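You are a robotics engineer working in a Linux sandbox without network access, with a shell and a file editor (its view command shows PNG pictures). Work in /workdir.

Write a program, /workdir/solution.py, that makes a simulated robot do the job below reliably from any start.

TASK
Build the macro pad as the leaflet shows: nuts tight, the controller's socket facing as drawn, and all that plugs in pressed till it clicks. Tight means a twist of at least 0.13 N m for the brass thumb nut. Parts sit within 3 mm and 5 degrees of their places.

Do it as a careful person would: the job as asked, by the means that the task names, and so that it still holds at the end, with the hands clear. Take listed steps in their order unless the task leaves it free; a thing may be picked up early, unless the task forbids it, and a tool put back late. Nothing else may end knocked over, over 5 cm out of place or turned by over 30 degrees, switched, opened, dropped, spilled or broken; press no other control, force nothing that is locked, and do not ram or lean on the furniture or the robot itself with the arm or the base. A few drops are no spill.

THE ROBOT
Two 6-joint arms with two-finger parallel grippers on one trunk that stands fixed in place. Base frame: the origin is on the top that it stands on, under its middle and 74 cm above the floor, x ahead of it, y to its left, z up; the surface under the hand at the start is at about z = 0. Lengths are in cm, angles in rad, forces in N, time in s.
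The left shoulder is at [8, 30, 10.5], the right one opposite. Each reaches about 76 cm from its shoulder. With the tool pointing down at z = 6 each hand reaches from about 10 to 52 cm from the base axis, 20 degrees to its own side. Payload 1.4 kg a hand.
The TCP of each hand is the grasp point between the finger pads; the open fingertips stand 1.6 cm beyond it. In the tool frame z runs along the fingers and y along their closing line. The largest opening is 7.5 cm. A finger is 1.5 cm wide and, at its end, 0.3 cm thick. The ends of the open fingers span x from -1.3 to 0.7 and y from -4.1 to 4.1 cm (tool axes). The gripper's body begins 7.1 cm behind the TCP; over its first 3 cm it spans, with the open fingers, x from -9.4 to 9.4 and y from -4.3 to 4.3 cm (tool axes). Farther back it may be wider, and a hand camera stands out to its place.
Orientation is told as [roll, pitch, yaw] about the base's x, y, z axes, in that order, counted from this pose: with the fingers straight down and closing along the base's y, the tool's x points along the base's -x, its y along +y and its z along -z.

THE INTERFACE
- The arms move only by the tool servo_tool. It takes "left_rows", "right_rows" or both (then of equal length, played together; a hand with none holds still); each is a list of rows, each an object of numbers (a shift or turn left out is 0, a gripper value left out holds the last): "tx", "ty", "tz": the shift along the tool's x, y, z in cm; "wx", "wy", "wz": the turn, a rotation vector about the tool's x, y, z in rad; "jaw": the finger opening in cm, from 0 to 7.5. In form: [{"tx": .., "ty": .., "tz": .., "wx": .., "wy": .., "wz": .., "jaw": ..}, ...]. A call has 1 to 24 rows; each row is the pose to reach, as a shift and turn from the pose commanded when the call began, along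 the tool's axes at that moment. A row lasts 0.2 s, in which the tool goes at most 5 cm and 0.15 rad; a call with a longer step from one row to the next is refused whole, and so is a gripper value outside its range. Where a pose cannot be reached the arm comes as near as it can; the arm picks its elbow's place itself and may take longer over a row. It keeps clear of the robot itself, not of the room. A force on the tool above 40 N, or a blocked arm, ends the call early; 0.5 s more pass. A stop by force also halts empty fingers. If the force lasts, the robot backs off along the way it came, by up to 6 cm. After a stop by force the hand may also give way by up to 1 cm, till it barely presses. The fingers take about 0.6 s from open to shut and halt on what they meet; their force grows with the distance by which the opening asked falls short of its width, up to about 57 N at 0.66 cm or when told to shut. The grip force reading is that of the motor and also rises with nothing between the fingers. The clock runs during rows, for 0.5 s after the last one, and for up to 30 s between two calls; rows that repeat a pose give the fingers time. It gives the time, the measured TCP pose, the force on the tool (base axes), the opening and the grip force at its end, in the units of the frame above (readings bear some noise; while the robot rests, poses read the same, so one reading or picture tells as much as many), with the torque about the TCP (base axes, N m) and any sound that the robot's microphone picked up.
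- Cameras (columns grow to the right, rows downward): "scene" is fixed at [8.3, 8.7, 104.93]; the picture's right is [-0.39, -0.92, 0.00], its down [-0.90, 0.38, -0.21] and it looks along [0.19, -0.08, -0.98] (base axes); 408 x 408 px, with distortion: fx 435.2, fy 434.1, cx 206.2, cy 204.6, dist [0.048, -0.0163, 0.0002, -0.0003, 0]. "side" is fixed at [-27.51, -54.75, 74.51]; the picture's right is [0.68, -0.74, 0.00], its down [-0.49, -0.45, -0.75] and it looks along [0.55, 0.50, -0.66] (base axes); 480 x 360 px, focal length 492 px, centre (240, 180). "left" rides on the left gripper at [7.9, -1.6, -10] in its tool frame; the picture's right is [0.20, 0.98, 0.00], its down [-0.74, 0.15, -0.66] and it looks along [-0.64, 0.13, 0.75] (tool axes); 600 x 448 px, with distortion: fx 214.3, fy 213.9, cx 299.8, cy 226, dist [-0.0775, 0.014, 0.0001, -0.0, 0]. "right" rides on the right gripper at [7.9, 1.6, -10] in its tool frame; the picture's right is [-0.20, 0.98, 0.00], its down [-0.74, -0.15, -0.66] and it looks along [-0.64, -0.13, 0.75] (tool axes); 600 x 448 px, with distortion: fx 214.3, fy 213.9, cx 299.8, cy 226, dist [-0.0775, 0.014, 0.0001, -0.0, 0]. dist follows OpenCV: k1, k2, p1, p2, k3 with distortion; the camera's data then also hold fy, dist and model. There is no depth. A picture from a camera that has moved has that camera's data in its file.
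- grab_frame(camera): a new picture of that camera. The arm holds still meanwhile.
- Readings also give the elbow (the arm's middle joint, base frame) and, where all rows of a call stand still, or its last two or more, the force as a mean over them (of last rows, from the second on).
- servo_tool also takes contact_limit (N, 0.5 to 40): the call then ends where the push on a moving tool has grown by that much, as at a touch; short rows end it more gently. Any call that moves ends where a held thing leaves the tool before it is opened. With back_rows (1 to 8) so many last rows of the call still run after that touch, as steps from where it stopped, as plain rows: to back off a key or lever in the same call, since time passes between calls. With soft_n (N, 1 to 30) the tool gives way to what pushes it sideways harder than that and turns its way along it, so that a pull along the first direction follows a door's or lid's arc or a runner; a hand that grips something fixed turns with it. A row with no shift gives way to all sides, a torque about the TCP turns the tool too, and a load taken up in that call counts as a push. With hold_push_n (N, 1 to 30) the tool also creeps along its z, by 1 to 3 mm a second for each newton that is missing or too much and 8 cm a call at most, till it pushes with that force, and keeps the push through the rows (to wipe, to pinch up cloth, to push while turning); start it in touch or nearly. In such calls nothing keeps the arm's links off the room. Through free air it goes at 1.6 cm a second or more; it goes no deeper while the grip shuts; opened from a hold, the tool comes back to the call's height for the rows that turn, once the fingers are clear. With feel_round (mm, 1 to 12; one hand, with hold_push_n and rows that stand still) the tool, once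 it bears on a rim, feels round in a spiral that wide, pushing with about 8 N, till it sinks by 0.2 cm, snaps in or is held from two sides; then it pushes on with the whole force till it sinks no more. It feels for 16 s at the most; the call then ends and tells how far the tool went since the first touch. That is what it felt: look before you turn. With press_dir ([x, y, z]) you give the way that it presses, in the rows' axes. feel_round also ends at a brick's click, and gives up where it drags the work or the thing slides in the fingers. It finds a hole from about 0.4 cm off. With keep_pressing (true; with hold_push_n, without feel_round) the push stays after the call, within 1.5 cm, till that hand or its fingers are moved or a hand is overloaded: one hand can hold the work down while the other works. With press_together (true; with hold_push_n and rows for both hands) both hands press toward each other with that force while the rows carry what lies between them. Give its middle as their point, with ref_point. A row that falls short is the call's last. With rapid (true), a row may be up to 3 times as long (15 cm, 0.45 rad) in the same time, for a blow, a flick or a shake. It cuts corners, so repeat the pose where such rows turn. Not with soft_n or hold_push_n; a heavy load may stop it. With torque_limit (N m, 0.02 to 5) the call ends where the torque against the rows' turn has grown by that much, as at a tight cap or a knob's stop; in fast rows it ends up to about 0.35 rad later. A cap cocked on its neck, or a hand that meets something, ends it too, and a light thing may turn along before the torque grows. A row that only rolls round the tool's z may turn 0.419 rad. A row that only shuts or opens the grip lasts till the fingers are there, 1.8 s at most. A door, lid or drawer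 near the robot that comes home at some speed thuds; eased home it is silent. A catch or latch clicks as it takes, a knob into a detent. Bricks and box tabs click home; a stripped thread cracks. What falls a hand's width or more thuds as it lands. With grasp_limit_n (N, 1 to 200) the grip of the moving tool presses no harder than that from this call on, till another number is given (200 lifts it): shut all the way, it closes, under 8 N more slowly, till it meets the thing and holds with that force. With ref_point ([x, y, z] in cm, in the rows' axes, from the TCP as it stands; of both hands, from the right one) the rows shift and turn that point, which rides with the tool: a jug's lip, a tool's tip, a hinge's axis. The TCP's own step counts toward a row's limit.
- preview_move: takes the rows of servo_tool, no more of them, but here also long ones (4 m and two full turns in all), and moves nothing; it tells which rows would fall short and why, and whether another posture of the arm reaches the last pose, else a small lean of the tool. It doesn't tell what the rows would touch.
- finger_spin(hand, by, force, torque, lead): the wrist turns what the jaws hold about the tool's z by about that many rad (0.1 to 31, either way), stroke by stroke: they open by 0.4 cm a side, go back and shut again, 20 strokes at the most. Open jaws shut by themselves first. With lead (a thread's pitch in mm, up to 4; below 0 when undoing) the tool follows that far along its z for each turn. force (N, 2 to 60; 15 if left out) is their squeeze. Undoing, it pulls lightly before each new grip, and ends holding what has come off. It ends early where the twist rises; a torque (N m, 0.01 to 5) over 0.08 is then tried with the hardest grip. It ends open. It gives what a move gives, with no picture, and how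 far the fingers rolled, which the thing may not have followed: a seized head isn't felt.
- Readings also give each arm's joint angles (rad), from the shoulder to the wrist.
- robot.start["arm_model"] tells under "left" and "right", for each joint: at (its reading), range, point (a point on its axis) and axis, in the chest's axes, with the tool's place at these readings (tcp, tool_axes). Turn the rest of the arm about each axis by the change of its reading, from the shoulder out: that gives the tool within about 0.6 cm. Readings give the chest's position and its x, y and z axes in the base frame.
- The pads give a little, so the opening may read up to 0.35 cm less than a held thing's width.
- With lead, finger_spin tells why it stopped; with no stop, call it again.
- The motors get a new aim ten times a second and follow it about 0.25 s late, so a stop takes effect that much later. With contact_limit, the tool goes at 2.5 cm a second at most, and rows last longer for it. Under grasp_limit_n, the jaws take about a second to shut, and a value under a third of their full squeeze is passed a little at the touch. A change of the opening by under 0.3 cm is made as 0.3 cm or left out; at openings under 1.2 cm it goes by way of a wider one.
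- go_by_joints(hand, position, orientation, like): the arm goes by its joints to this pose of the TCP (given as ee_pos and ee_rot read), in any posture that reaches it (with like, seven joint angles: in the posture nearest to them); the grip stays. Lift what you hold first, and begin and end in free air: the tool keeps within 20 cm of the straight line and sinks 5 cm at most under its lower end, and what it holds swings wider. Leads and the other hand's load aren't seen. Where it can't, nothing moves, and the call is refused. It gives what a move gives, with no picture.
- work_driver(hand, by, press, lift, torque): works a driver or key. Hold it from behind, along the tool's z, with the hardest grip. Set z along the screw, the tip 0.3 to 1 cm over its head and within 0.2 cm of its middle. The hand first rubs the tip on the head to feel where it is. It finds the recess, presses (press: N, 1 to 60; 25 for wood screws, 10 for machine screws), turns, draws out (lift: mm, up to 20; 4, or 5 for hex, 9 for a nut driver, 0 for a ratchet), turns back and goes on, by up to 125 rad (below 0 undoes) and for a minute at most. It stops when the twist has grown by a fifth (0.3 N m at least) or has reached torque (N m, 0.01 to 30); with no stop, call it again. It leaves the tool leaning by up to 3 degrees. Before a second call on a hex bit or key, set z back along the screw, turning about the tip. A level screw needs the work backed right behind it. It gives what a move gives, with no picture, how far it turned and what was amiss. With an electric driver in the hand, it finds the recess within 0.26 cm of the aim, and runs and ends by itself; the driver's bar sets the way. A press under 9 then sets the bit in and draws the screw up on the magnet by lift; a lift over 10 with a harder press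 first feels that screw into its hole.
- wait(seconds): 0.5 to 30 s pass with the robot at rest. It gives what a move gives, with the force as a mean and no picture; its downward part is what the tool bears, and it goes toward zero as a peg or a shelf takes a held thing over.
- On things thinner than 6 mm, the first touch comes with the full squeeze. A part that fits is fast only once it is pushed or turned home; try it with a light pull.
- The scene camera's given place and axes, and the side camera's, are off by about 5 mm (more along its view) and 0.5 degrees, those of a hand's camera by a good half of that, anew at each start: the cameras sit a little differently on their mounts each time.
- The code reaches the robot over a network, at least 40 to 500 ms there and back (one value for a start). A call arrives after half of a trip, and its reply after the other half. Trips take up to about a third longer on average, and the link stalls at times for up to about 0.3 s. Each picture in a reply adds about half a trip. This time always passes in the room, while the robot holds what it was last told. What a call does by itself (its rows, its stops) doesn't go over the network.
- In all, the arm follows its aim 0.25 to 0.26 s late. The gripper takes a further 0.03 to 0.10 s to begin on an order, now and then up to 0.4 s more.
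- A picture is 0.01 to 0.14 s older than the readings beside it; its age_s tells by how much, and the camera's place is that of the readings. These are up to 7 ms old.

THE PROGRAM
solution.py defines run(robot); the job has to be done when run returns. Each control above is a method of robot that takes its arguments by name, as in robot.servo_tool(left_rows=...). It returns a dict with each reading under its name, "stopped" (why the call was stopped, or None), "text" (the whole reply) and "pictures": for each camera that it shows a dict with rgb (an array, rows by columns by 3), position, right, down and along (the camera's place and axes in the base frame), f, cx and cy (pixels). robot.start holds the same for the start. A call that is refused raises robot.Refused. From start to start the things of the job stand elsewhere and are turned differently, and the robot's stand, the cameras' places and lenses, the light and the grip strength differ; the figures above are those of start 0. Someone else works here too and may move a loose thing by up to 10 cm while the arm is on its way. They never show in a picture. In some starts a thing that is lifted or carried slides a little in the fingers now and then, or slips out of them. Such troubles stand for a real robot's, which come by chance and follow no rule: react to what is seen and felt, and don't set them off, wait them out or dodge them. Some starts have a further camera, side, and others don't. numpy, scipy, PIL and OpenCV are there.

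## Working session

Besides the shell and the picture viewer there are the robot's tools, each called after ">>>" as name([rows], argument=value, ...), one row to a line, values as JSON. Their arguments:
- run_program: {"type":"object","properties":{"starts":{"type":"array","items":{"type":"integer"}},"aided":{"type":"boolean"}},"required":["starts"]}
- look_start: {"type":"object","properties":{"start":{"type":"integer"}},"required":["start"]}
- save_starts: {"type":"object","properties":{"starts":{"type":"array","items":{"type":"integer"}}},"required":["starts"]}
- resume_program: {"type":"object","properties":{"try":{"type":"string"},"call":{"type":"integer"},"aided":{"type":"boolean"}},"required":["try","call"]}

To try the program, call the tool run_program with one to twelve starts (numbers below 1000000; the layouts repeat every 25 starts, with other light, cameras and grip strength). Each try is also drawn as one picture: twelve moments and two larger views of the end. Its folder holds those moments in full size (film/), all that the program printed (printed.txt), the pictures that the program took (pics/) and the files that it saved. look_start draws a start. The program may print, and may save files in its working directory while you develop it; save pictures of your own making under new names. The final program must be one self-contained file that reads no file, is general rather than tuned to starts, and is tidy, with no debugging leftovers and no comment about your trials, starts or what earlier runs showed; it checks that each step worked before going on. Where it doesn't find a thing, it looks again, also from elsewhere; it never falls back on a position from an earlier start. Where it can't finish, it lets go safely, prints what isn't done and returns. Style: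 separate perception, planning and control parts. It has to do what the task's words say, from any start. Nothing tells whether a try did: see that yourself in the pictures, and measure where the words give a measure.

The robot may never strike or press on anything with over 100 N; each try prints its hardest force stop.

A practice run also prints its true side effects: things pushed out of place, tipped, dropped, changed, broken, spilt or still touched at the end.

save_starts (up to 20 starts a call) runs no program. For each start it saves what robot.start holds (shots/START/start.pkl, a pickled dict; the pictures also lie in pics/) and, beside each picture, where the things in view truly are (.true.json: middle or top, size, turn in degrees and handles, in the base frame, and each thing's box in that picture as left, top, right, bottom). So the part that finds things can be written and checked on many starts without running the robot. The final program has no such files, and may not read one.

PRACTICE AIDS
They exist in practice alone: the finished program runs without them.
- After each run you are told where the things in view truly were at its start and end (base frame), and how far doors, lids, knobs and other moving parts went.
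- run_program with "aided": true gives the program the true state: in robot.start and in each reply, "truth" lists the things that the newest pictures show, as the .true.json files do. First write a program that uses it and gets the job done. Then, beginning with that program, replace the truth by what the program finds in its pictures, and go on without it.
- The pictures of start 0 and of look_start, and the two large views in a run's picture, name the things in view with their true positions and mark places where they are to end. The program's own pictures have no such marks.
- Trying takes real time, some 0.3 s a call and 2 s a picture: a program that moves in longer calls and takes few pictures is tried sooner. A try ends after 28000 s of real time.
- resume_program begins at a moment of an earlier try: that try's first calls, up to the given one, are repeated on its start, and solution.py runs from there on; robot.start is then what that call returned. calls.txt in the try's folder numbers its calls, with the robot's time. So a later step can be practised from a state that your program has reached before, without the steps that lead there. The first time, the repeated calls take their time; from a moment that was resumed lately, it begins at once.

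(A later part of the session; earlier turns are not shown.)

```bash
cd /workdir; cat src/00_head* src/10_geometry* src/20_kinematics* src/25_kit*
```

```text
"""Builds the macro pad of the leaflet.  Lengths are in cm, angles in rad."""
import collections
import functools
import itertools
import math

import cv2
import numpy as np
from scipy.spatial.transform import Rotation

# ================================================================ geometry

UP = np.array([0.0, 0.0, 1.0])
TOOL_DOWN = np.diag([-1.0, 1.0, -1.0])


def norm(v):
    return math.sqrt(np.dot(v, v))


def cross(a, b):
    return np.array([a[1] * b[2] - a[2] * b[1], a[2] * b[0] - a[0] * b[2], a[0] * b[1] - a[1] * b[0]])


def unit(v):
    return v / np.maximum(np.linalg.norm(v, axis=-1, keepdims=True), 1e-12)


def rotation(vector):
    return cv2.Rodrigues(np.asarray(vector, float))[0]


def turn_vector(matrix):
    return Rotation.from_matrix(matrix[:3, :3]).as_rotvec()


def pose(rot=np.eye(3), shift=(0, 0, 0)):
    out = np.eye(4)
    out[:3, :3], out[:3, 3] = rot, shift
    return out


def shifted(x=0.0, y=0.0, z=0.0):
    return pose(shift=(x, y, z))


def flat_pose(x=0.0, y=0.0, z=0.0, yaw=0.0):
    return pose(rotation(UP * yaw), (x, y, z))


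def twisted(twist):
    """The pose given by a shift and a rotation vector."""
    return pose(rotation(twist[3:]), twist[:3])


def twist_of(frame):
    return np.r_[frame[:3, 3], turn_vector(frame)]


def inverse(frame):
    return pose(frame[:3, :3].T, -frame[:3, :3].T @ frame[:3, 3])


def adjoint(frame):
    """Takes a small motion (shift, turn) from a frame's axes to its parent's."""
    turn, out = frame[:3, :3], np.zeros((6, 6))
    out[:3, :3] = out[3:, 3:] = turn
    out[:3, 3:] = np.cross(frame[:3, 3], turn.T).T
    return out


def carry(frame, points):
    return np.asarray(points, float) @ frame[:3, :3].T + frame[:3, 3]


def distance(first, second):
    """How far apart two poses are, seen from above."""
    return norm(first[:2, 3] - second[:2, 3])


def yaw_of(frame):
    return math.atan2(frame[1, 0], frame[0, 0])


def tilt_of(frame):
    return math.acos(np.clip(frame[2, 2], -1, 1))


def wrapped(angle, period=2 * math.pi):
    return (angle + period / 2) % period - period / 2


def tool_pose(position, yaw=0.0, pitch=0.0):
    return pose(rotation(UP * yaw) @ rotation([0, pitch, 0]) @ TOOL_DOWN, position)


def hand_yaw(hand):
    return math.atan2(-hand[0, 1], hand[1, 1])


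def levelled(frame, height):
    return flat_pose(frame[0, 3], frame[1, 3], height, yaw_of(frame))


def blend(start, end, share):
    """The pose a share of the way from one pose to another."""
    turn = rotation(share * turn_vector(start[:3, :3].T @ end[:3, :3]))
    return pose(start[:3, :3] @ turn, start[:3, 3] + share * (end[:3, 3] - start[:3, 3]))


# ================================================================ arm model

JOINTS = [0, 1, 3, 4, 5, 6]      # the third of the seven readings is a dummy


def angle_about(axis, start, end):
    start, end = start - axis * (axis @ start), end - axis * (axis @ end)
    return math.atan2(axis @ cross(start, end), start @ end)


class Chain:
    """Forward and inverse kinematics of one arm as its motors tell them."""

    def __init__(self, model, chest):
        self.rest = np.array(model["at"])[JOINTS]
        self.limits = np.array(model["range"])[JOINTS]
        self.axes = unit(np.array(model["axis"])[JOINTS])
        self.points = np.array(model["point"])[JOINTS] + chest
        axes = Rotation.from_matrix(np.array(model["tool_axes"]).T).as_matrix()
        self.tool = pose(axes, np.array(model["tcp"]) + chest)
        self.wrist = self.points[5] + self.axes[5] * (self.axes[5] @ (self.points[4] - self.points[5]))
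        self.foot = self.points[0][:2]

    def forward(self, joints):
        """The tool's pose, and each joint's axis and a point on it."""
        frame, axes, points = np.eye(4), [], []
        for axis, point, angle in zip(self.axes, self.points, joints - self.rest):
            axes.append(frame[:3, :3] @ axis)
            points.append(carry(frame, point))
            turn = rotation(axis * angle)
            frame = frame @ pose(turn, point - turn @ point)
        return frame @ self.tool, np.array(axes), np.array(points)

    def solve(self, target, stretch=False):
        """The elbow-up joint angles for a tool pose, limits aside; if it is too far, None or a stretched arm."""
        swing, hinge, _, _, nod, roll = self.axes
        base, shoulder, elbow, knuckle = self.points[:4]
        motion = target @ inverse(self.tool)
        wrist = carry(motion, self.wrist)
        q1 = angle_about(swing, self.wrist - base, wrist - base)
        back = rotation(-q1 * swing)
        wrist, turn = base + back @ (wrist - base), back @ motion[:3, :3]
        side = hinge @ cross(nod, roll)
        q5 = (math.asin(np.clip(hinge @ turn @ roll, -1, 1)) - math.asin(hinge @ roll)) * np.sign(side)
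        pitch = angle_about(hinge, rotation(q5 * nod) @ roll, turn @ roll)
        q6 = angle_about(roll, nod, rotation(-q5 * nod) @ rotation(-pitch * hinge) @ turn @ nod)
        span = wrist + rotation(pitch * hinge) @ (knuckle - self.wrist) - shoulder
        upper, fore = elbow - shoulder, knuckle - elbow
        cosine = (span @ span - upper @ upper - fore @ fore) / (2 * norm(upper) * norm(fore))
        if abs(cosine) > 1 and not stretch:
            return None
        q3 = math.acos(np.clip(cosine, -1, 1)) - angle_about(hinge, upper, fore)
        q2 = angle_about(hinge, upper + rotation(q3 * hinge) @ fore, span)
        joints = self.rest + [q1, q2, q3, pitch - q2 - q3, q5, q6]
        joints[[0, 5]] = wrapped(joints[[0, 5]])
        return joints

    def slack(self, joints):
        """How far each joint is from the nearer end of its range."""
        return np.minimum(joints - self.limits[:, 0], self.limits[:, 1] - joints)


class Body:
    """Where a hand and its camera truly are: the motors' readings with the errors found in pictures.

    The errors are, six numbers each: the readings' origin, the joints' zeros, the joints' sag and
    the camera's mount.
    """

    SPREAD = np.r_[[1.5] * 3, [0.02] * 3, [0.02] * 3, 0.06, 0.04, 0.05, [0.005] * 6, [0.05] * 3, [0.005] * 3]
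    MASSES = (1.0, 1.0, 0.5, 0.9)     # upper arm, forearm, wrist, hand (kg, roughly)

    def __init__(self, side, start):
        self.side = side
        self.chain = Chain(start["arm_model"][side], np.array(start["chest position"]))
        picture = start["pictures"][side]
        axes = Rotation.from_matrix(np.c_[picture["right"], picture["down"], picture["along"]])
        self.mount = inverse(read_pose(start, side)) @ pose(axes.as_matrix(), picture["position"])
        self.errors = np.zeros(len(self.SPREAD))

    def loads(self, joints):
        """The weight's torque on each joint (N m)."""
        tool, axes, points = self.chain.forward(joints)
        middles = [(points[1] + points[2]) / 2, (points[2] + points[3]) / 2, points[4], carry(tool, [-3, 0, -10])]
        torques = np.zeros(6)
        for last, middle, mass in zip((1, 2, 4, 5), middles, self.MASSES):
            torques[:last + 1] += (np.cross(middle - points, -UP * mass * 0.098) * axes).sum(1)[:last + 1]
        return torques

    def _origin(self):
        foot = shifted(*self.chain.foot)
        return foot @ twisted(self.errors[:6]) @ inverse(foot)

    def camera_in_hand(self):
        return twisted(self.errors[18:]) @ self.mount

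    def joints(self, reading):
        """The true joint angles at a reading of the tool's pose."""
        joints = self.chain.solve(self._origin() @ reading, stretch=True)
        return joints + self.errors[6:12] + self.errors[12:18] * self.loads(joints)

    def hand(self, reading):
        """The hand's true pose at a reading of the tool's pose."""
        return self.chain.forward(self.joints(reading))[0]

    def reading_for(self, hand):
        """What the tool's pose reads when the hand has this true pose."""
        joints = self.chain.solve(hand, stretch=True) - self.errors[6:12]
        unloaded = joints - self.errors[12:18] * self.loads(joints)
        unloaded = joints - self.errors[12:18] * self.loads(unloaded)
        return inverse(self._origin()) @ self.chain.forward(unloaded)[0]

    def slack(self, joints):
        """How far each joint is from the nearer end of its range, truly or by its reading."""
        return np.minimum(self.chain.slack(joints), self.chain.slack(joints - self.errors[6:12]))

    def posture(self, hand, least_slack=0.04):
        """The true joint angles for a pose of the hand; None if it is out of reach."""
        joints = self.chain.solve(hand)
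        return joints if joints is not None and self.slack(joints).min() > least_slack else None

    def leaning(self, hand, most=0.9):
        """The pose with the fingers leant outward as little as is needed to reach it; None if that won't do."""
        outward = unit(hand[:2, 3] - self.chain.foot)
        for lean in np.arange(0, most + 0.01, 0.05):
            leant = pose(rotation(lean * np.array([outward[1], -outward[0], 0])) @ hand[:3, :3], hand[:3, 3])
            if self.posture(leant, 0.02) is not None:
                return leant
        return None

    def arm_balls(self, joints):
        """Balls (x, y, z, radius) that fill the arm from its foot to its forearm."""
        _, _, points = self.chain.forward(joints)
        foot = np.r_[self.chain.foot, 3.0]
        links = ((foot, points[1], 3, 4.4), (points[1], points[2], 8, 3.8), (points[2], points[3], 8, 3.8))
        return np.array([np.r_[a + (b - a) * share, radius] for a, b, count, radius in links
                         for share in np.linspace(0, 1, count)])

    def hand_balls(self, joints):
        """Balls that fill the wrist, the gripper's body and the camera."""
        tool, _, points = self.chain.forward(joints)
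        lens = self.mount[:3, 3]
        local = [(x, y, -8.7, 2.0) for x in (-7.6, -4.4, -1.2) for y in (-3, 0, 3)] + [(-4.4, 0, z, 3.6) for z in (-12, -16)]
        local += [(*(lens + [0.3, 0, -0.8]), 2.0), (4, lens[1], -12.5, 1.6), (1, lens[1], -14, 1.6)]
        local = np.array(local, float)
        local[:, :3] = carry(tool, local[:, :3])
        return np.vstack([local, np.r_[points[4], 4.2], np.r_[points[3], 4.2], np.r_[(points[3] + points[4]) / 2, 4.2]])

    def error_twists(self, reading):
        """How each error moves the camera: one column each, a shift at the origin and a turn."""
        joints = self.joints(reading)
        tool, axes, points = self.chain.forward(joints)
        hinges = np.vstack([np.cross(points, axes).T, axes.T])
        return np.hstack([adjoint(shifted(*self.chain.foot)), hinges, hinges * self.loads(joints), adjoint(tool)])


def read_pose(reply, side):
    turn = Rotation.from_euler("xyz", reply[side + "_ee_rot"]).as_matrix()
    return pose(turn @ TOOL_DOWN, reply[side + "_ee_pos"])


# ================================================================ the kit, as the leaflet draws it

# The pad's axes: u runs from the controller to the knob, the USB socket faces +v, z is up.
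HALF_LENGTH, HALF_WIDTH = 10.0, 2.8
POST_U, POST_TOP, PAD_TOP = 8.8, 3.2, 3.8
STICK_TOP = 1.2
CONTROLLER_U, KNOB_U = -5.8, 5.4
KEY_U = {"red": -3.25, "yellow": -1.35, "green": 0.55, "blue": 2.45}

# Colours, as ranges of brightness, warmth and greenness (see tones).
SHADES = {
    "grey": ((-1.0, 0.45), (0.11, 0.24), (-0.05, 0.03)),
    "white": ((0.05, 1.2), (0.14, 0.33), (-0.04, 0.04)),
    "cork": ((-0.6, 0.4), (0.62, 0.95), (0.0, 0.11)),
    "orange": ((-0.6, 0.4), (1.0, 1.9), (-0.1, 0.14)),
    "board": ((-1.3, 0.4), (-0.3, 0.25), (0.17, 1.0)),
    "black": ((-3.0, -0.85), (-0.2, 0.35), (-0.12, 0.1)),
    "neutral": ((-3.0, 2.0), (0.12, 0.3), (-0.13, 0.04)),
    "glare": ((0.6, 2.0), (0.15, 1.2), (-0.05, 0.3)),
    "red": ((-1.3, 0.8), (0.55, 1.7), (-0.7, -0.15)),
    "yellow": ((-1.2, 0.9), (0.6, 1.7), (0.15, 0.6)),
    "green": ((-1.4, 0.6), (-0.15, 0.25), (0.22, 0.8)),
    "blue": ((-1.4, 0.5), (-1.3, -0.25), (-0.16, 0.08)),
    "sheen": ((-1.4, 0.9), (-1.3, -0.17), (-0.16, 0.06)),
    "purple": ((-1.5, 0.3), (-0.2, 0.17), (-0.6, -0.13)),
}
NEUTRAL = np.array([0.0, 0.1, 0.0])      # between the table and what has no colour


def rim_samples(u, v, half_u, half_v, corner, inward=False):
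    """Points (u, v) along a rounded rectangle, each with the direction that leads off the plate."""
    rows = []
    for quarter in range(4):
        angle = quarter * math.pi / 2
        out, along = np.array([math.cos(angle), math.sin(angle)]), np.array([-math.sin(angle), math.cos(angle)])
        deep, long = (half_u, half_v) if quarter % 2 == 0 else (half_v, half_u)
        straight = long - max(corner, 0.25)
        if straight > 0.1:
            rows += [np.r_[out * deep + along * t, out] for t in np.linspace(-straight, straight, int(5 * straight) + 2)]
        for turn in (0.39, 1.18) if corner > 0.2 else ():
            slant = out * math.cos(turn) + along * math.sin(turn)
            rows.append(np.r_[out * (deep - corner) + along * (long - corner) + slant * corner, slant])
    return (np.array(rows) + [u, v, 0, 0]) * ([1, 1, -1, -1] if inward else 1)


def slab(half_u, half_v, *heights, u=0.0, v=0.0):
    return np.array([(u + a * half_u, v + b * half_v, z) for z in heights for a in (-1, 1) for b in (-1, 1)])


def disc(radius, *heights):
    return np.array([(radius * math.cos(a), radius * math.sin(a), z) for z in heights
                     for a in np.linspace(0, 2 * math.pi, 24, endpoint=False)])


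class Plate:
    """A layer of the pad.  Its frame's origin is the middle of its top."""

    half_sizes = np.array([HALF_LENGTH, HALF_WIDTH])
    balls = np.array([(u, v, 0, 1.2) for u in np.linspace(-9, 9, 7) for v in (-1.8, 1.8)])

    def __init__(self, name, shade, thickness, windows=(), fittings=(), telltales=(), top=0.0, holed=True):
        self.name, self.shades, self.thickness = name, (shade,), thickness
        self.windows = list(windows)                     # u, half length, half width
        self.fittings = list(fittings)                   # the same, for things that stand on it
        self.telltales = np.array(telltales)             # points that have its shade only if it is turned end for end
        self.turns = 1 if len(telltales) else 2          # in how many ways it looks the same
        self.rest, self.top = thickness, top             # its frame's height on the table; its top's height in its frame
        self.corners = slab(HALF_LENGTH + 0.1, HALF_WIDTH + 0.1, 0, -thickness)
        rims = [rim_samples(0, 0, HALF_LENGTH, HALF_WIDTH, 0.6)]
        rims += [rim_samples(u, 0, half_u, half_v, 0, True) for u, half_u, half_v in windows]
        rims += [rim_samples(u, 0, 0.3, 0.3, 0.3, True) for u in (-POST_U, POST_U) if holed]
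        samples = np.vstack(rims)
        self.points, self.normals = (np.c_[samples[:, i:i + 2], np.zeros(len(samples))] for i in (0, 2))
        self.vague = 1.0 + (np.abs(np.abs(samples[:, 0]) - POST_U) + np.abs(samples[:, 1]) < 0.5)

    def outline(self, seen, rough):
        """Points on the rims; for each, the way off the plate in the picture, its flank's width and its vagueness."""
        pixels = seen(self.points)
        along = unit(seen(self.points + 0.02 * np.cross(UP, self.normals)) - pixels)
        across = np.c_[-along[:, 1], along[:, 0]]
        outward = ((seen(self.points + 0.02 * self.normals) - pixels) * across).sum(1) / 0.02
        across *= np.sign(outward)[:, None]
        flank = np.maximum(((seen(self.points - UP * self.thickness) - pixels) * across).sum(1), 0)
        points = self.points - np.outer(flank > 0, UP) * self.thickness * (1.0 if rough else 0.5)
        return [values[np.abs(outward) > 2.5] for values in (points, across, flank, self.vague)]

    def covers(self, u, v):
        """Whether the plate's top is at these places."""
        inside = (np.abs(u) < HALF_LENGTH) & (np.abs(v) < HALF_WIDTH)
        for middle, half_u, half_v in self.windows + self.fittings:
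            inside &= (np.abs(u - middle) > half_u) | (np.abs(v) > half_v)
        return inside


BASE = Plate("base", "grey", 0.89, top=POST_TOP - 0.89, holed=False)
CORK = Plate("cork sheet", "cork", 0.2)
BOARD = Plate("circuit board", "board", 0.16, fittings=[(CONTROLLER_U, 0.85, 1.6), (KNOB_U, 0.6, 0.6)], top=2.0,
              telltales=np.vstack([slab(0.15, 0.3, 0.6, u=KNOB_U + 0.2), slab(0.4, 1.45, 0.35, u=CONTROLLER_U)]))
SPACER = Plate("spacer", "white", 0.2, [(0, 7.15, 2.0)])
SWITCH_PLATE = Plate("switch plate", "white", 0.3,
                     [(CONTROLLER_U, 1.0, 1.8), (KNOB_U, 0.75, 0.75)] + [(u, 0.7, 0.7) for u in KEY_U.values()],
                     telltales=np.vstack([slab(0.4, 1.25, 0, u=CONTROLLER_U), slab(0.05, 0.3, 0, u=-3.55)]))
TOP_FRAME = Plate("top frame", "orange", 0.3, [(0, 7.15, 2.0)])
LAYERS = (BASE, CORK, BOARD, SPACER, SWITCH_PLATE, TOP_FRAME)
LAYER_TOP = dict(zip(LAYERS, np.cumsum([plate.thickness for plate in LAYERS])))
HALF_TURN = flat_pose(yaw=math.pi)


class Part:
    """A small part.  Its frame's origin is the middle of its foot; its axes are the pad's once it is in place."""

    def __init__(self, name, shades, turns, body, trim=(), share=0.4, least=0.55):
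        self.name, self.shades = name, shades      # its own shade, then others that it shows
        self.share = share                         # the least part of it that has its own shade
        self.least = least                         # the least score at which something counts as this part
        self.turns = turns                         # in how many ways it looks the same; 0 if it is round
        self.corners = np.vstack(body)
        self.trim = trim                           # solids on the body that have another colour
        self.half_sizes, self.rest, self.top = self.corners[:, :2].max(0), 0.0, self.corners[:, 2].max()
        self.balls = np.array([(0, 0, 0.8, 1.0)])

    def outline(self, seen, rough):
        """The same as a plate's, along the part's silhouette."""
        pixels = seen(self.corners)
        loop = cv2.convexHull(pixels.astype(np.float32), returnPoints=False)[:, 0]
        loop = np.r_[loop, loop[0]]
        edges = np.diff(pixels[loop], axis=0)
        arc = np.r_[0, np.cumsum(np.linalg.norm(edges, axis=1))]
        places = (np.arange(40) + 0.5) * arc[-1] / 40
        points = np.stack([np.interp(places, arc, values) for values in self.corners[loop].T], 1)
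        along = unit(edges)[np.clip(np.searchsorted(arc, places) - 1, 0, len(edges) - 1)]
        return points, np.c_[along[:, 1], -along[:, 0]], np.zeros(40), np.ones(40)


NUT = Part("nut", ("yellow", "glare"), 0, [disc(0.87, 0.3, 1.23), disc(0.8, 1.3)], [disc(0.2, 1.3)], share=0.05)
KNOB = Part("knob", ("black", "neutral"), 0, [disc(1.0, 0, 1.48), disc(0.9, 1.58)], share=0.2, least=0.7)
CONTROLLER = Part("controller", ("blue", "sheen"), 1, [slab(0.9, 1.7, 0.64, 0.8)],
                  [slab(0.42, 0.33, 0.8, 1.1, v=1.45)] + [slab(0.06, 0.8, 0.8, 1.2, u=u) for u in (-0.42, 0.42)]
                  + [slab(0.48, 0.06, 0.8, 1.2, v=v) for v in (-0.74, 0.74)], share=0.1, least=0.4)
DISPLAY = Part("display", ("purple", "neutral", "black"), 2, [slab(0.74, 1.49, 0.57, 0.72), slab(0.62, 1.3, 0.98)], share=0.12, least=0.65)
SWITCHES = {colour: Part(colour + " switch", (colour,), 4, [slab(0.775, 0.775, 0.47, 0.57), slab(0.71, 0.71, 0.92),
                                                            slab(0.59, 0.59, 1.12)], [disc(0.17, 1.12, 1.5)])
            for colour in KEY_U}
CAPS = {colour: Part(colour + " keycap", (colour,), 4, [slab(0.875, 0.875, 0), slab(0.835, 0.835, 0.5),
                                                        slab(0.655, 0.655, 1.08)], [disc(0.38, 1.08)]) for colour in KEY_U}
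PARTS = (NUT, KNOB, CONTROLLER, DISPLAY, *SWITCHES.values(), *CAPS.values())


class Seat:
    """Where a small part goes."""

    def __init__(self, part, layer, u, height, rim, mouth):
        self.part, self.layer = part, layer      # the layer that carries it
        self.place = np.array([u, 0.0, height])
        self.rim = rim                           # how much higher the part stands if it misses the seat
        self.drop = rim - mouth                  # how far it sinks from there once it has found it


NUT_SEATS = [Seat(NUT, BASE, u, 2.05, 1.15, 0.53) for u in (-POST_U, POST_U)]
PLUG_SEATS = ([Seat(CONTROLLER, BOARD, CONTROLLER_U, 1.25, 0.5, 0.14), Seat(DISPLAY, BOARD, CONTROLLER_U, 2.05, 0.38, 0.16)]
              + [Seat(SWITCHES[colour], SWITCH_PLATE, u, 1.25, 0.5, 0.14) for colour, u in KEY_U.items()]
              + [Seat(CAPS[colour], SWITCH_PLATE, u, 2.42, 0.33, 0.13) for colour, u in KEY_U.items()]
              + [Seat(KNOB, BOARD, KNOB_U, 2.2, 1.05, 0.1)])


def turned_like(thing, frame, other):
    """Of the poses in which a thing looks as it does in the one given, the nearest to another."""
    gap = wrapped(yaw_of(other) - yaw_of(frame))
    return frame @ flat_pose(yaw=gap - wrapped(gap, 2 * math.pi / thing.turns) if thing.turns else gap)
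```

```bash
cd /workdir; cat src/50_room* src/55_grasps*
```

```text
# ================================================================ planning: ways through the air

# The trunk between the arms, as balls (x, y, z, radius).
MAST = np.array([(0, 0, 0, 6.2), (0, 0, 3.5, 6.2), (0, 0, 8, 4.8), (0, 0, 12, 3.8)]
                + [(-0.25 * (z - 12), 0, z, 3.4) for z in range(16, 50, 4)], float)
BENCH_GAP, BENCH_PIPE = 6.4, (3.7, 8.3, 1.1)      # beyond the table's right edge: a bench, and a pipe (gap, z, radius)
LEAFLET_SLOPE = 1.08
CRUISE = 8.6          # the grasp point's height between places
NO_LOAD = np.zeros((0, 4))


def ball_gaps(first, second):
    return np.linalg.norm(first[:, None, :3] - second[:, :3], axis=-1) - first[:, None, 3] - second[:, 3]


def carry_balls(frame, balls):
    return np.c_[carry(frame, balls[:, :3]), balls[:, 3]]


def finger_balls(opening):
    slices = ((0, 0.2, 1.0, 0.6), (-0.7, 0.3, -0.5, 1.3), (-1.2, 0.6, -2.5, 1.7), (-3, 0.8, -4, 1.8),
              (-0.8, 1.0, -5.5, 1.7), (-4.6, 1.0, -5.7, 1.7))
    return np.array([(x, side * (opening / 2 + y), z, radius) for x, y, z, radius in slices for side in (-1, 1)])


class Room:
    """What the arms have to keep clear of."""

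    def __init__(self, scene):
        self.scene = scene

    def margin(self, balls):
        """The least gap between these balls and the furniture, the leaflets and the trunk."""
        x, y, z, radius = balls.T
        beyond = self.scene.table_end - y
        gaps = [BENCH_GAP - beyond - radius, np.hypot(BENCH_PIPE[0] - beyond, BENCH_PIPE[1] - z) - BENCH_PIPE[2] - radius,
                ball_gaps(balls, MAST)]
        if x.max() > 35:
            feet, places = self.scene.leaflets.T[:, :, None]
            front = (feet - x) * math.sin(LEAFLET_SLOPE) + z * math.cos(LEAFLET_SLOPE)
            gaps.append(np.hypot(np.maximum(front, 0), np.maximum(np.abs(y - places) - 1, 0)) - radius)
        return min(gap.min() for gap in gaps)

    def headroom(self, balls):
        """The least gap between these balls and the things on the table."""
        low = balls[balls[:, 2] - balls[:, 3] < 6]
        return (low[:, 2] - low[:, 3] - np.maximum(self.scene.heights(low[:, :3], 1.5), 1.2)).min() if len(low) else math.inf

    def clearance(self, body, hand, opening=WIDE_OPEN, load=NO_LOAD, others=NO_LOAD):
        """The least gap of an arm with its hand at this pose to the room, to itself and to other balls."""
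        joints = body.posture(hand, 0.015)
        if joints is None:
            return -math.inf
        links, gripper = body.arm_balls(joints), body.hand_balls(joints)
        moving = np.vstack([gripper[:-2], carry_balls(hand, np.vstack([finger_balls(opening), load]))])
        whole = np.vstack([moving, gripper[-2:], links[11:]])
        return min(self.margin(whole), self.headroom(gripper), ball_gaps(moving, links[:10]).min() + 0.6,
                   ball_gaps(whole, others).min(initial=99) - 1.0)

    def parking(self, body):
        """Where a hand waits."""
        for bearing in np.sign(body.chain.foot[1]) * np.radians([45, 30, 15, 0]):
            hand = tool_pose([*(body.chain.foot + 22 * np.array([math.cos(bearing), math.sin(bearing)])), 11], bearing)
            if self.clearance(body, hand) > 3.5:
                break
        return hand


def raised(body, hand, height):
    """The pose above another at this height; where the arm can't get there, as high as it can."""
    for level in np.arange(height, hand[2, 3], -1.0):
        higher = body.leaning(shifted(z=level - hand[2, 3]) @ hand, 0.2)
        if higher is not None:
            return higher
    return hand


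def sweep(body, start, end, inner=None):
    """Poses from one pose to another round the arm's foot, by way of an inner radius if one is given."""
    def polar(hand):
        away = hand[:2, 3] - body.chain.foot
        bearing = math.atan2(away[1], away[0])
        return np.array([norm(away), bearing, hand[2, 3], wrapped(hand_yaw(hand) - bearing)])

    marks = [polar(start), polar(end)]
    leans = [pose(rotation(-UP * hand_yaw(hand)) @ hand[:3, :3]) for hand in (start, end)]
    if inner is not None:
        marks[1:1] = [np.r_[inner, mark[1], max(mark[2], CRUISE), mark[3]] for mark in marks]
    legs = [max(math.hypot(b[0] - a[0], (b[1] - a[1]) * max(a[0], b[0]), b[2] - a[2]) / 4.0,
                abs(b[1] + b[3] - a[1] - a[3]) / 0.135, abs(b[3] - a[3]) / 0.2, 1e-3) for a, b in zip(marks, marks[1:])]
    count = math.ceil(max(sum(legs), norm(turn_vector(inverse(leans[0]) @ leans[1])) / 0.1))
    stations, path = np.cumsum([0] + legs) / sum(legs), []
    for share in np.arange(1, count) / count:
        reach, bearing, height, turn = (np.interp(share, stations, values) for values in np.array(marks).T)
        spot = body.chain.foot + reach * np.array([math.cos(bearing), math.sin(bearing)])
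        hand = flat_pose(*spot, height, bearing + turn) @ blend(*leans, share)
        leant = body.leaning(hand)
        path.append(hand if leant is None else leant)
    return path + [end]


def route(room, body, start, goal, opening=WIDE_OPEN, load=NO_LOAD, others=NO_LOAD):
    """Poses that lead up from the start, across and down to the goal; None if no way is clear."""
    def clear(hand):
        return room.clearance(body, hand, opening, load, others)

    def sag(hand):
        return CRUISE - 3.6 - carry(hand, load[:, :3])[:, 2].min(initial=99)

    first, last = raised(body, start, CRUISE), raised(body, goal, CRUISE)
    needed = min(2.0, max(clear(first), 0.0), clear(last)) - 0.4
    if needed < -0.4:
        return None
    ways = []
    for inner in (None, 30.0, 22.0):
        path = sweep(body, first, last, inner)
        lack = max(max(needed - clear(hand), sag(hand) - max(sag(first), sag(last), 0)) for hand in path)
        ways.append((lack, [first] + path + [goal]))
        if lack <= 0:
            break
    lack, path = min(ways, key=lambda way: way[0])
    return path if lack < 1.0 else None


class Survey:
    """Chooses the places to look from, so that the table is seen twice and from many postures."""

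    GOOD = 4.5      # pixels per cm
    LEAST_GAIN = {"left": 4, "right": 14}      # cells

    def __init__(self, room, lens, variant, near=None):
        self.room, self.lens, self.variant, self.grid = room, lens, variant, Grid(2.0)
        self.points = self.grid.points(0.5)
        x, y = self.grid.x, self.grid.y
        wanted = (x > 1) & (x < 54) & (y < min(28, room.scene.kit_end)) if near is None else np.hypot(x - near[0, 3], y - near[1, 3]) < 13
        wanted &= np.hypot(x, y) > 7
        self.wanted = {"left": wanted & (y > -6), "right": wanted & (y < 8)}
        self.seen = np.zeros(self.grid.shape)
        self.candidates, self.rolls = {}, {"left": [], "right": []}

    def concerns(self, body):
        return self.wanted[body.side].sum() > 20

    def _cover(self, camera, clear):
        pixels = self.lens.project(carry(inverse(camera), self.points))
        steep = camera[2, 3] / np.linalg.norm(self.points - camera[:3, 3], axis=-1)
        return clear(pixels) & (level_sharpness(self.lens, camera, self.points) * steep > self.GOOD)

    def add(self, view):
        self.rolls[view.body.side].append(view.body.joints(view.reading)[5])
        self.seen += self._cover(view.camera, lambda pixels: view.shows(pixels, 12))

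    def _prepare(self, body):
        free = cv2.erode(beside_gripper(self.lens, body, WIDE_OPEN), np.ones((25, 25)), borderValue=0)
        found = []
        for reach, bearing, turn, pitch in itertools.product(
                (17, 25, 33, 39), np.radians(np.arange(-100, 101, 20) + 7 * self.variant % 20), (-1.7, -0.85, 0, 0.85, 1.7), (0.25, 0)):
            spot = body.chain.foot + reach * np.array([math.cos(bearing), math.sin(bearing)])
            hand = tool_pose([*spot, 11.5], bearing + turn, pitch)
            joints = body.posture(hand, 0.06)
            if joints is not None:
                cover = self._cover(hand @ body.camera_in_hand(),
                                    lambda pixels: sample(free, pixels, cv2.INTER_NEAREST, cv2.BORDER_CONSTANT) > 0)
                found.append((hand, joints, cover))
        return found

    def next_way(self, body, start, others):
        """The way to the pose that shows most of the wanted cells still unseen; None if none is worth it."""
        if body.side not in self.candidates:
            self.candidates[body.side] = self._prepare(body)
        need = np.select([self.seen == 0, self.seen == 1], [1.0, 0.3]) * self.wanted[body.side]
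        need *= self.grid.y > self.room.scene.table_end
        options, here = self.candidates[body.side], body.chain.solve(start, stretch=True)
        gains = np.array([need[cover].sum() for _, _, cover in options])
        effort = np.array([1 + 0.12 * np.abs(joints - here).max()
                           + 0.3 * (np.abs(self.rolls[body.side] - joints[5]) < 0.6).sum() for _, joints, _ in options])
        for index in np.argsort(-gains / effort):
            hand = options[index][0]
            if gains[index] >= self.LEAST_GAIN[body.side] and self.room.clearance(body, hand, others=others) > 3.5:
                way = route(self.room, body, start, hand, others=others)
                if way is not None:
                    del options[index]
                    return way
        return None


# ================================================================ planning: grasps

HARDEST = 200.0
PLATE_GRIP = 15.0
PLATE_BITE = 0.5          # how far the fingertips reach past the middle of a plate's edge, if the table lets them
NUT_OPENING = 3.2
ALONG, ACROSS = (0.0, math.pi), (math.pi / 2, -math.pi / 2)      # the hand's yaws at which its fingers close along v, along u
PITCHES = (0.0, -0.2, 0.2, -0.4, 0.4, -0.55, 0.55, -0.7, 0.7)

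# For fitting a part: how high over its foot the fingertips end, and the hand's yaws that leave the fingers room on the pad.
FITTING = {NUT: (0.4, ()), KNOB: (0.5, ALONG), CONTROLLER: (0.8, ACROSS), DISPLAY: (0.45, ALONG + ACROSS),
           **{part: (0.78, ALONG) for part in SWITCHES.values()}, **{part: (0.4, ALONG) for part in CAPS.values()}}


class Grasp:
    """A way to hold a thing."""

    def __init__(self, tips, yaw, pitch, width, gap, cost, force=HARDEST, fitting=True, touching=False):
        self.hand = tool_pose(tips, yaw, pitch) @ shifted(z=-FINGERTIP)      # in the thing's frame
        self.yaw, self.cost, self.force = yaw, cost + 3 * abs(pitch), force
        self.width, self.opening = width, width + gap
        self.fitting = fitting        # whether the thing can be built in as it is held
        self.touching = touching      # whether the fingertips are set on something before they shut

    def sweep(self):
        """Points in the hand's frame that the fingers' ends take up as they come down open and shut."""
        across = (self.width / 2 + 0.35, self.opening / 2 + 0.1, self.opening / 2 + 0.45)
        along = ((-0.6, 1.4), (0, 1.4), (0.65, 1.4), (-1.2, 0.7), (0.7, 0.7), (-2.4, -0.7), (-0.8, -0.7), (0.7, -0.7), (-3.3, -1.8))
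        return np.array([(x, side * y, z) for x, z in along for y in across for side in (-1, 1)])


def fingertips(opening):
    return np.vstack([finger_corners(opening, side)[:4] for side in (-1, 1)])


def plate_grasps(plate, frame):
    """Ways to take a plate: by its long edges, and the circuit board also by its encoder."""
    grasps, heavy = [], plate is BASE
    for yaw, pitch, u in itertools.product(ALONG, PITCHES, (0, -1, 1) if heavy else (0, -1.6, 1.6, -3.2, 3.2, -4.8, 4.8)):
        tips = np.array([u, 0, -plate.thickness / 2]) + PLATE_BITE * tool_pose([0, 0, 0], yaw, pitch)[:3, 2]
        grasp = Grasp(tips, yaw, pitch, 2 * HALF_WIDTH - 0.05, 1.25, (1.0 if heavy else 0.3) * abs(u), HARDEST if heavy else PLATE_GRIP)
        lowest = carry(frame @ grasp.hand, fingertips(grasp.opening))[:, 2].min()
        grasp.hand = shifted(z=max(-lowest, 0) / frame[2, 2]) @ grasp.hand
        grasp.cost, grasp.touching = grasp.cost + 2 * max(-lowest, 0), lowest < 0.15
        grasps.append(grasp)
    if plate is BOARD:
        grasps += [Grasp([KNOB_U, 0, 0.17 + 0.4 * abs(pitch)], yaw, pitch, 1.15, 1.2, 0.8)
                   for yaw in ALONG + ACROSS for pitch in (0, -0.2, 0.2, -0.4)]
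    return grasps


@functools.cache
def part_grasps(part):
    """Ways to take a small part: upright ones with which it can be fitted, and any with which it can be moved."""
    grasps, tips = [], [0, 0, FITTING[part][0]]
    for yaw in ALONG + ACROSS if part.turns else np.arange(-5, 7) * math.pi / 6:
        width = 2 * part.half_sizes[0 if yaw in ACROSS else 1] - 0.12
        if part is not CONTROLLER:
            grasps.append(Grasp(tips, yaw, 0, width, 1.0, 0))
        elif yaw in ACROSS:
            grasps.append(Grasp(tips, yaw, 0, 0.89, 0.56, 0, touching=True))      # by the header on its board
        grasps += [Grasp([0, 0, 0.3 + 0.55 * abs(pitch)], yaw, pitch, width, 1.1, 0.3 * width, fitting=False) for pitch in PITCHES]
    return grasps


# ================================================================ planning: moves

Move = collections.namedtuple("Move", "cost body grasp target")


class Planner:
    """Chooses the arm, the grasp and the place for each move.

    Where a thing may go is given as its landings: a function of an arm's body and a grasp that lists (cost, pose).
    """

    def __init__(self, room, bodies):
        self.room, self.scene, self.bodies = room, room.scene, bodies
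        self.tried = []      # poses in which a hand has gone for something

    def others(self):
        """For each arm's body, the balls of the other arm as it waits."""
        postures = {body: body.posture(self.room.parking(body), 0) for body in self.bodies}
        return {body: np.vstack([other.arm_balls(postures[other]), other.hand_balls(postures[other])])
                for body, other in zip(self.bodies, self.bodies[::-1])}

    def strain(self, body, hand, opening, load=NO_LOAD):
        """The cost of working with the hand in this pose and just above it; infinite where that can't be done."""
        gap = self.room.clearance(body, hand, opening, load, self.others[body])
        if gap > 0.1:
            gap = min(gap, self.room.clearance(body, shifted(z=3.5) @ hand, opening, load, self.others[body]))
        if gap <= 0.1:
            return math.inf
        slack = min(body.slack(body.posture(place, 0)).min() for place in (hand, shifted(z=3.5) @ hand))
        return 1.5 * max(1.5 - gap, 0) + 4 * max(0.2 - slack, 0) if slack > 0.04 else math.inf

    def obstruction(self, hands, grasps, but):
        """For each pose of a hand with its grasp, the cost of what is or may be in the fingers' way."""
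        points = np.array([carry(hand, grasp.sweep()) for hand, grasp in zip(hands, grasps)])
        struck = (points[..., 2] < self.scene.heights(points, 0.15, but)) & (points[..., 2] > 0)
        unsure = (points[..., 2] < 1.8) & ~self.scene.vacant(points)
        return 0.08 * unsure.sum(1) + 3.0 * struck.any(1) + 0.5 * struck.sum(1)

    def moves(self, thing, frame, landings):
        """All the ways to take a thing at this pose to one of its landings."""
        for grasp in plate_grasps(thing, frame) if thing in LAYERS else part_grasps(thing):
            for body in self.bodies:
                if body.posture(frame @ grasp.hand) is not None:
                    cost, target = min(landings(body, grasp), key=lambda landing: landing[0], default=(math.inf, None))
                    if cost < math.inf:
                        cost += grasp.cost + self.strain(body, frame @ grasp.hand, grasp.opening)
                    if cost < math.inf:
                        yield Move(cost, body, grasp, target)

    def ranked(self, thing, frame, landings):
        """Those moves, the safest first."""
        moves = list(self.moves(thing, frame, landings))
        if not moves:
            return []
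        hands = [frame @ move.grasp.hand for move in moves]
        costs = self.obstruction(hands, [move.grasp for move in moves], (thing,))
        costs += [1.5 * sum(norm(twist_of(inverse(hand) @ old) * [1, 1, 1, 4, 4, 4]) < 0.7 for old in self.tried) for hand in hands]
        return sorted((move._replace(cost=move.cost + cost) for move, cost in zip(moves, costs)), key=lambda move: move.cost)

    def stack_landings(self, plate, pad):
        """A plate's poses on the stack, in the pad's frame."""
        def landings(body, grasp):
            for turn in (np.eye(4), HALF_TURN)[:plate.turns]:
                target = shifted(z=LAYER_TOP[plate]) @ turn
                hand = pad @ target @ grasp.hand
                cost = self.strain(body, shifted(z=0.7) @ hand, grasp.opening)
                if cost < math.inf:
                    points = carry(shifted(z=0.4) @ hand, grasp.sweep())
                    yield cost + 3.0 * (points[:, 2] < self.scene.heights(points, 0.15, (plate, self.scene.top, BASE))).any(), target
        return landings

    def stroke(self, body, seat, pad):
        """The least and the greatest yaw between which a hand can turn a nut."""
        place = carry(pad, seat.place + [0, 0, 0.5 + FINGERTIP])
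        away = place[:2] - body.chain.foot
        yaws = math.atan2(away[1], away[0]) + np.arange(-1.95, 2.0, 0.15)
        easy = [self.strain(body, tool_pose(place, yaw), NUT_OPENING) < 1.4 for yaw in yaws]
        runs = [[yaw for yaw, _ in run] for good, run in itertools.groupby(zip(yaws, easy), lambda pair: pair[1]) if good]
        run = max(runs, key=len, default=[0.0])
        spare = max(run[-1] - run[0] - 2.9, 0) / 2
        return run[0] + spare, run[-1] - spare

    def approaches(self, body, seat, pad):
        """The yaws on the pad at which a hand can serve a seat, each with its cost."""
        if seat.part is NUT:
            low, high = self.stroke(body, seat, pad)
            return [(4 / (high - low) - 1.3, high - yaw_of(pad))] if high - low > 1.4 else []
        tips = seat.place + [0, 0, FITTING[seat.part][0] + FINGERTIP]
        costs = [(self.strain(body, pad @ tool_pose(tips, yaw), 3.5), yaw) for yaw in FITTING[seat.part][1]]
        return [(cost + 0.3 * (yaw != 0), yaw) for cost, yaw in costs if cost < math.inf]

    def seat_landings(self, seat, pad):
        """A small part's poses in its seat, in the pad's frame."""
        approaches, turns = {body: self.approaches(body, seat, pad) for body in self.bodies}, seat.part.turns

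        def landings(body, grasp):
            return [(cost, flat_pose(*seat.place, yaw - grasp.yaw)) for cost, yaw in approaches[body]
                    if grasp.fitting and (turns == 0 or abs(wrapped(yaw - grasp.yaw, 2 * math.pi / turns)) < 0.1)]
        return landings

    def hardship(self, pad):
        """The cost of the worst seat of a pad that stands here."""
        worst = 0.0
        for seat in NUT_SEATS + [PLUG_SEATS[i] for i in (0, 2, 5, -1)]:
            costs = [cost for body in self.bodies for cost, _ in self.approaches(body, seat, pad)]
            worst = max(worst, min(costs, default=math.inf))
            if worst == math.inf:
                break
        return worst

    def pad_on(self, base):
        """The pad's frame on a base at this pose, turned the way that is less work."""
        def work(pad):
            jobs = [(plate, self.stack_landings(plate, pad)) for plate in (BOARD, SWITCH_PLATE)]
            jobs.append((CONTROLLER, self.seat_landings(PLUG_SEATS[0], pad)))
            known = [(thing, self.scene.whereabouts(thing), landings) for thing, landings in jobs]
            return self.hardship(pad) + sum(min([move.cost for move in self.moves(*job)] + [4.0 if job[0] in LAYERS else 1.5])
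                                            for job in known if job[1] is not None)
        return min((levelled(base, 0), levelled(base, 0) @ HALF_TURN), key=work)

    def free_places(self, thing, frame, margin):
        """Poses on the table with bare table all round, the handiest first."""
        grid = Grid(1.0, (0, 48), (self.scene.table_end, self.scene.kit_end))
        points = grid.points(0.7)
        free = self.scene.vacant(points) | over(thing, frame, points, 1.0)[0] & (frame[2, 3] < thing.rest + 0.3)
        free = (free & (self.scene.heights(points, 0.5, (thing,) if thing in LAYERS else ()) == 0)).astype(np.uint8)
        reach = np.min([np.abs(np.linalg.norm(points[..., :2] - body.chain.foot, axis=-1) - 28) for body in self.bodies], 0)
        costs = 0.05 * np.maximum(reach - 5, 0) + 0.04 * np.linalg.norm(points[..., :2] - frame[:2, 3], axis=-1)
        window, places = Grid(1.0, (-13, 14), (-13, 14)).points(0), []
        for turn in np.arange(-5, 7) * math.pi / 6:
            yaw = yaw_of(frame) + turn
            footprint = over(thing, flat_pose(yaw=yaw), window, margin)[0].astype(np.uint8)
            cells = np.argwhere(cv2.erode(free, footprint, borderValue=0))
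            places += [(costs[i, j] + 0.1 * abs(turn), i, j, yaw) for i, j in cells if thing in LAYERS or i % 2 == j % 2 == 0]
        return [flat_pose(grid.x[i, j], grid.y[i, j], thing.rest, yaw) for _, i, j, yaw in sorted(places)]

    def onto_table(self, thing, frame, holds, useful):
        """The first of these moves that can end on a free place of the table that is useful; None if none can."""
        for margin in (1.6, 1.0) if thing in LAYERS else (2.6, 1.8):
            for target in self.free_places(thing, frame, margin):
                for move in holds:
                    load = carry_balls(inverse(move.grasp.hand), thing.balls)
                    if self.strain(move.body, target @ move.grasp.hand, move.grasp.opening, load) < 1.0:
                        if useful(target):
                            return move._replace(target=target)
                        break
        return None

    def aside(self, thing, frame, useful):
        """A move that puts a thing on a free place of the table that is useful; None if there is none."""
        moves = self.ranked(thing, frame, lambda body, grasp: [(0.0, None)])
        holds = [move for body in self.bodies for move in [move for move in moves if move.body is body][:2]]
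        return self.onto_table(thing, frame, [move for move in moves if any(move is hold for hold in holds)
                                              and move.cost < moves[0].cost + 2.5], useful)

    def leads_to(self, thing, landings):
        """Tells of a place whether a thing can be taken from there straight to one of its landings."""
        return lambda place: any(move.cost < 1.5 for move in self.moves(thing, place, landings))

    def inward(self, thing, frame):
        """A move that brings a thing nearer to where both hands reach; None if there is none."""
        return self.aside(thing, frame, lambda place: abs(place[1, 3]) < abs(frame[1, 3]) - 4 and 18 < place[0, 3] < 36)

    def next_move(self, thing, frame, landings):
        """The next move on a thing's way to one of its landings, and whether it is the last."""
        moves = self.ranked(thing, frame, landings)
        if moves and moves[0].cost < 4.0:
            return moves[0], True
        relay = self.aside(thing, frame, self.leads_to(thing, landings))
        if moves and (relay is None or relay.cost + 1.5 > moves[0].cost):
            return moves[0], True
        return relay or self.inward(thing, frame), False

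    def clearing(self, plate, frame):
        """A move that gets a plate out of the way; None if there is none."""
        handy = self.scene.top and self.aside(plate, frame, self.leads_to(plate, self.stack_landings(plate, self.scene.pad)))
        return handy or self.aside(plate, frame, lambda place: True)

    def resiting(self, base):
        """A move that brings the base to where the hands can work better; None if it had best stay."""
        def hardship(place):
            return min(self.hardship(levelled(place, 0) @ turn) for turn in (np.eye(4), HALF_TURN))

        here = hardship(base)
        if here < 1.5:
            return None
        move = self.aside(BASE, base, lambda place: self.hardship(levelled(place, 0)) < 0.8)
        return move if move or here < math.inf else self.aside(BASE, base, lambda place: hardship(place) < math.inf)


class SeatSearch:
    """Where a seat may be, given the places at which the part has not sunk into it."""

    def __init__(self, middle):
        span = np.arange(-0.6, 0.61, 0.03)
        self.places = np.stack(np.meshgrid(span, span), -1) + middle
        square = span ** 2 + span[:, None] ** 2
        self.chance = sum(np.exp(-square / (2 * spread ** 2)) / spread ** 2 for spread in (0.08, 0.18))

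    def missed(self, place):
        self.chance *= 1 - 0.85 * np.exp(-(np.linalg.norm(self.places - place, axis=-1) / 0.1) ** 4)

    def best(self):
        return self.places.reshape(-1, 2)[cv2.GaussianBlur(self.chance, (0, 0), 2.5).argmax()]
```

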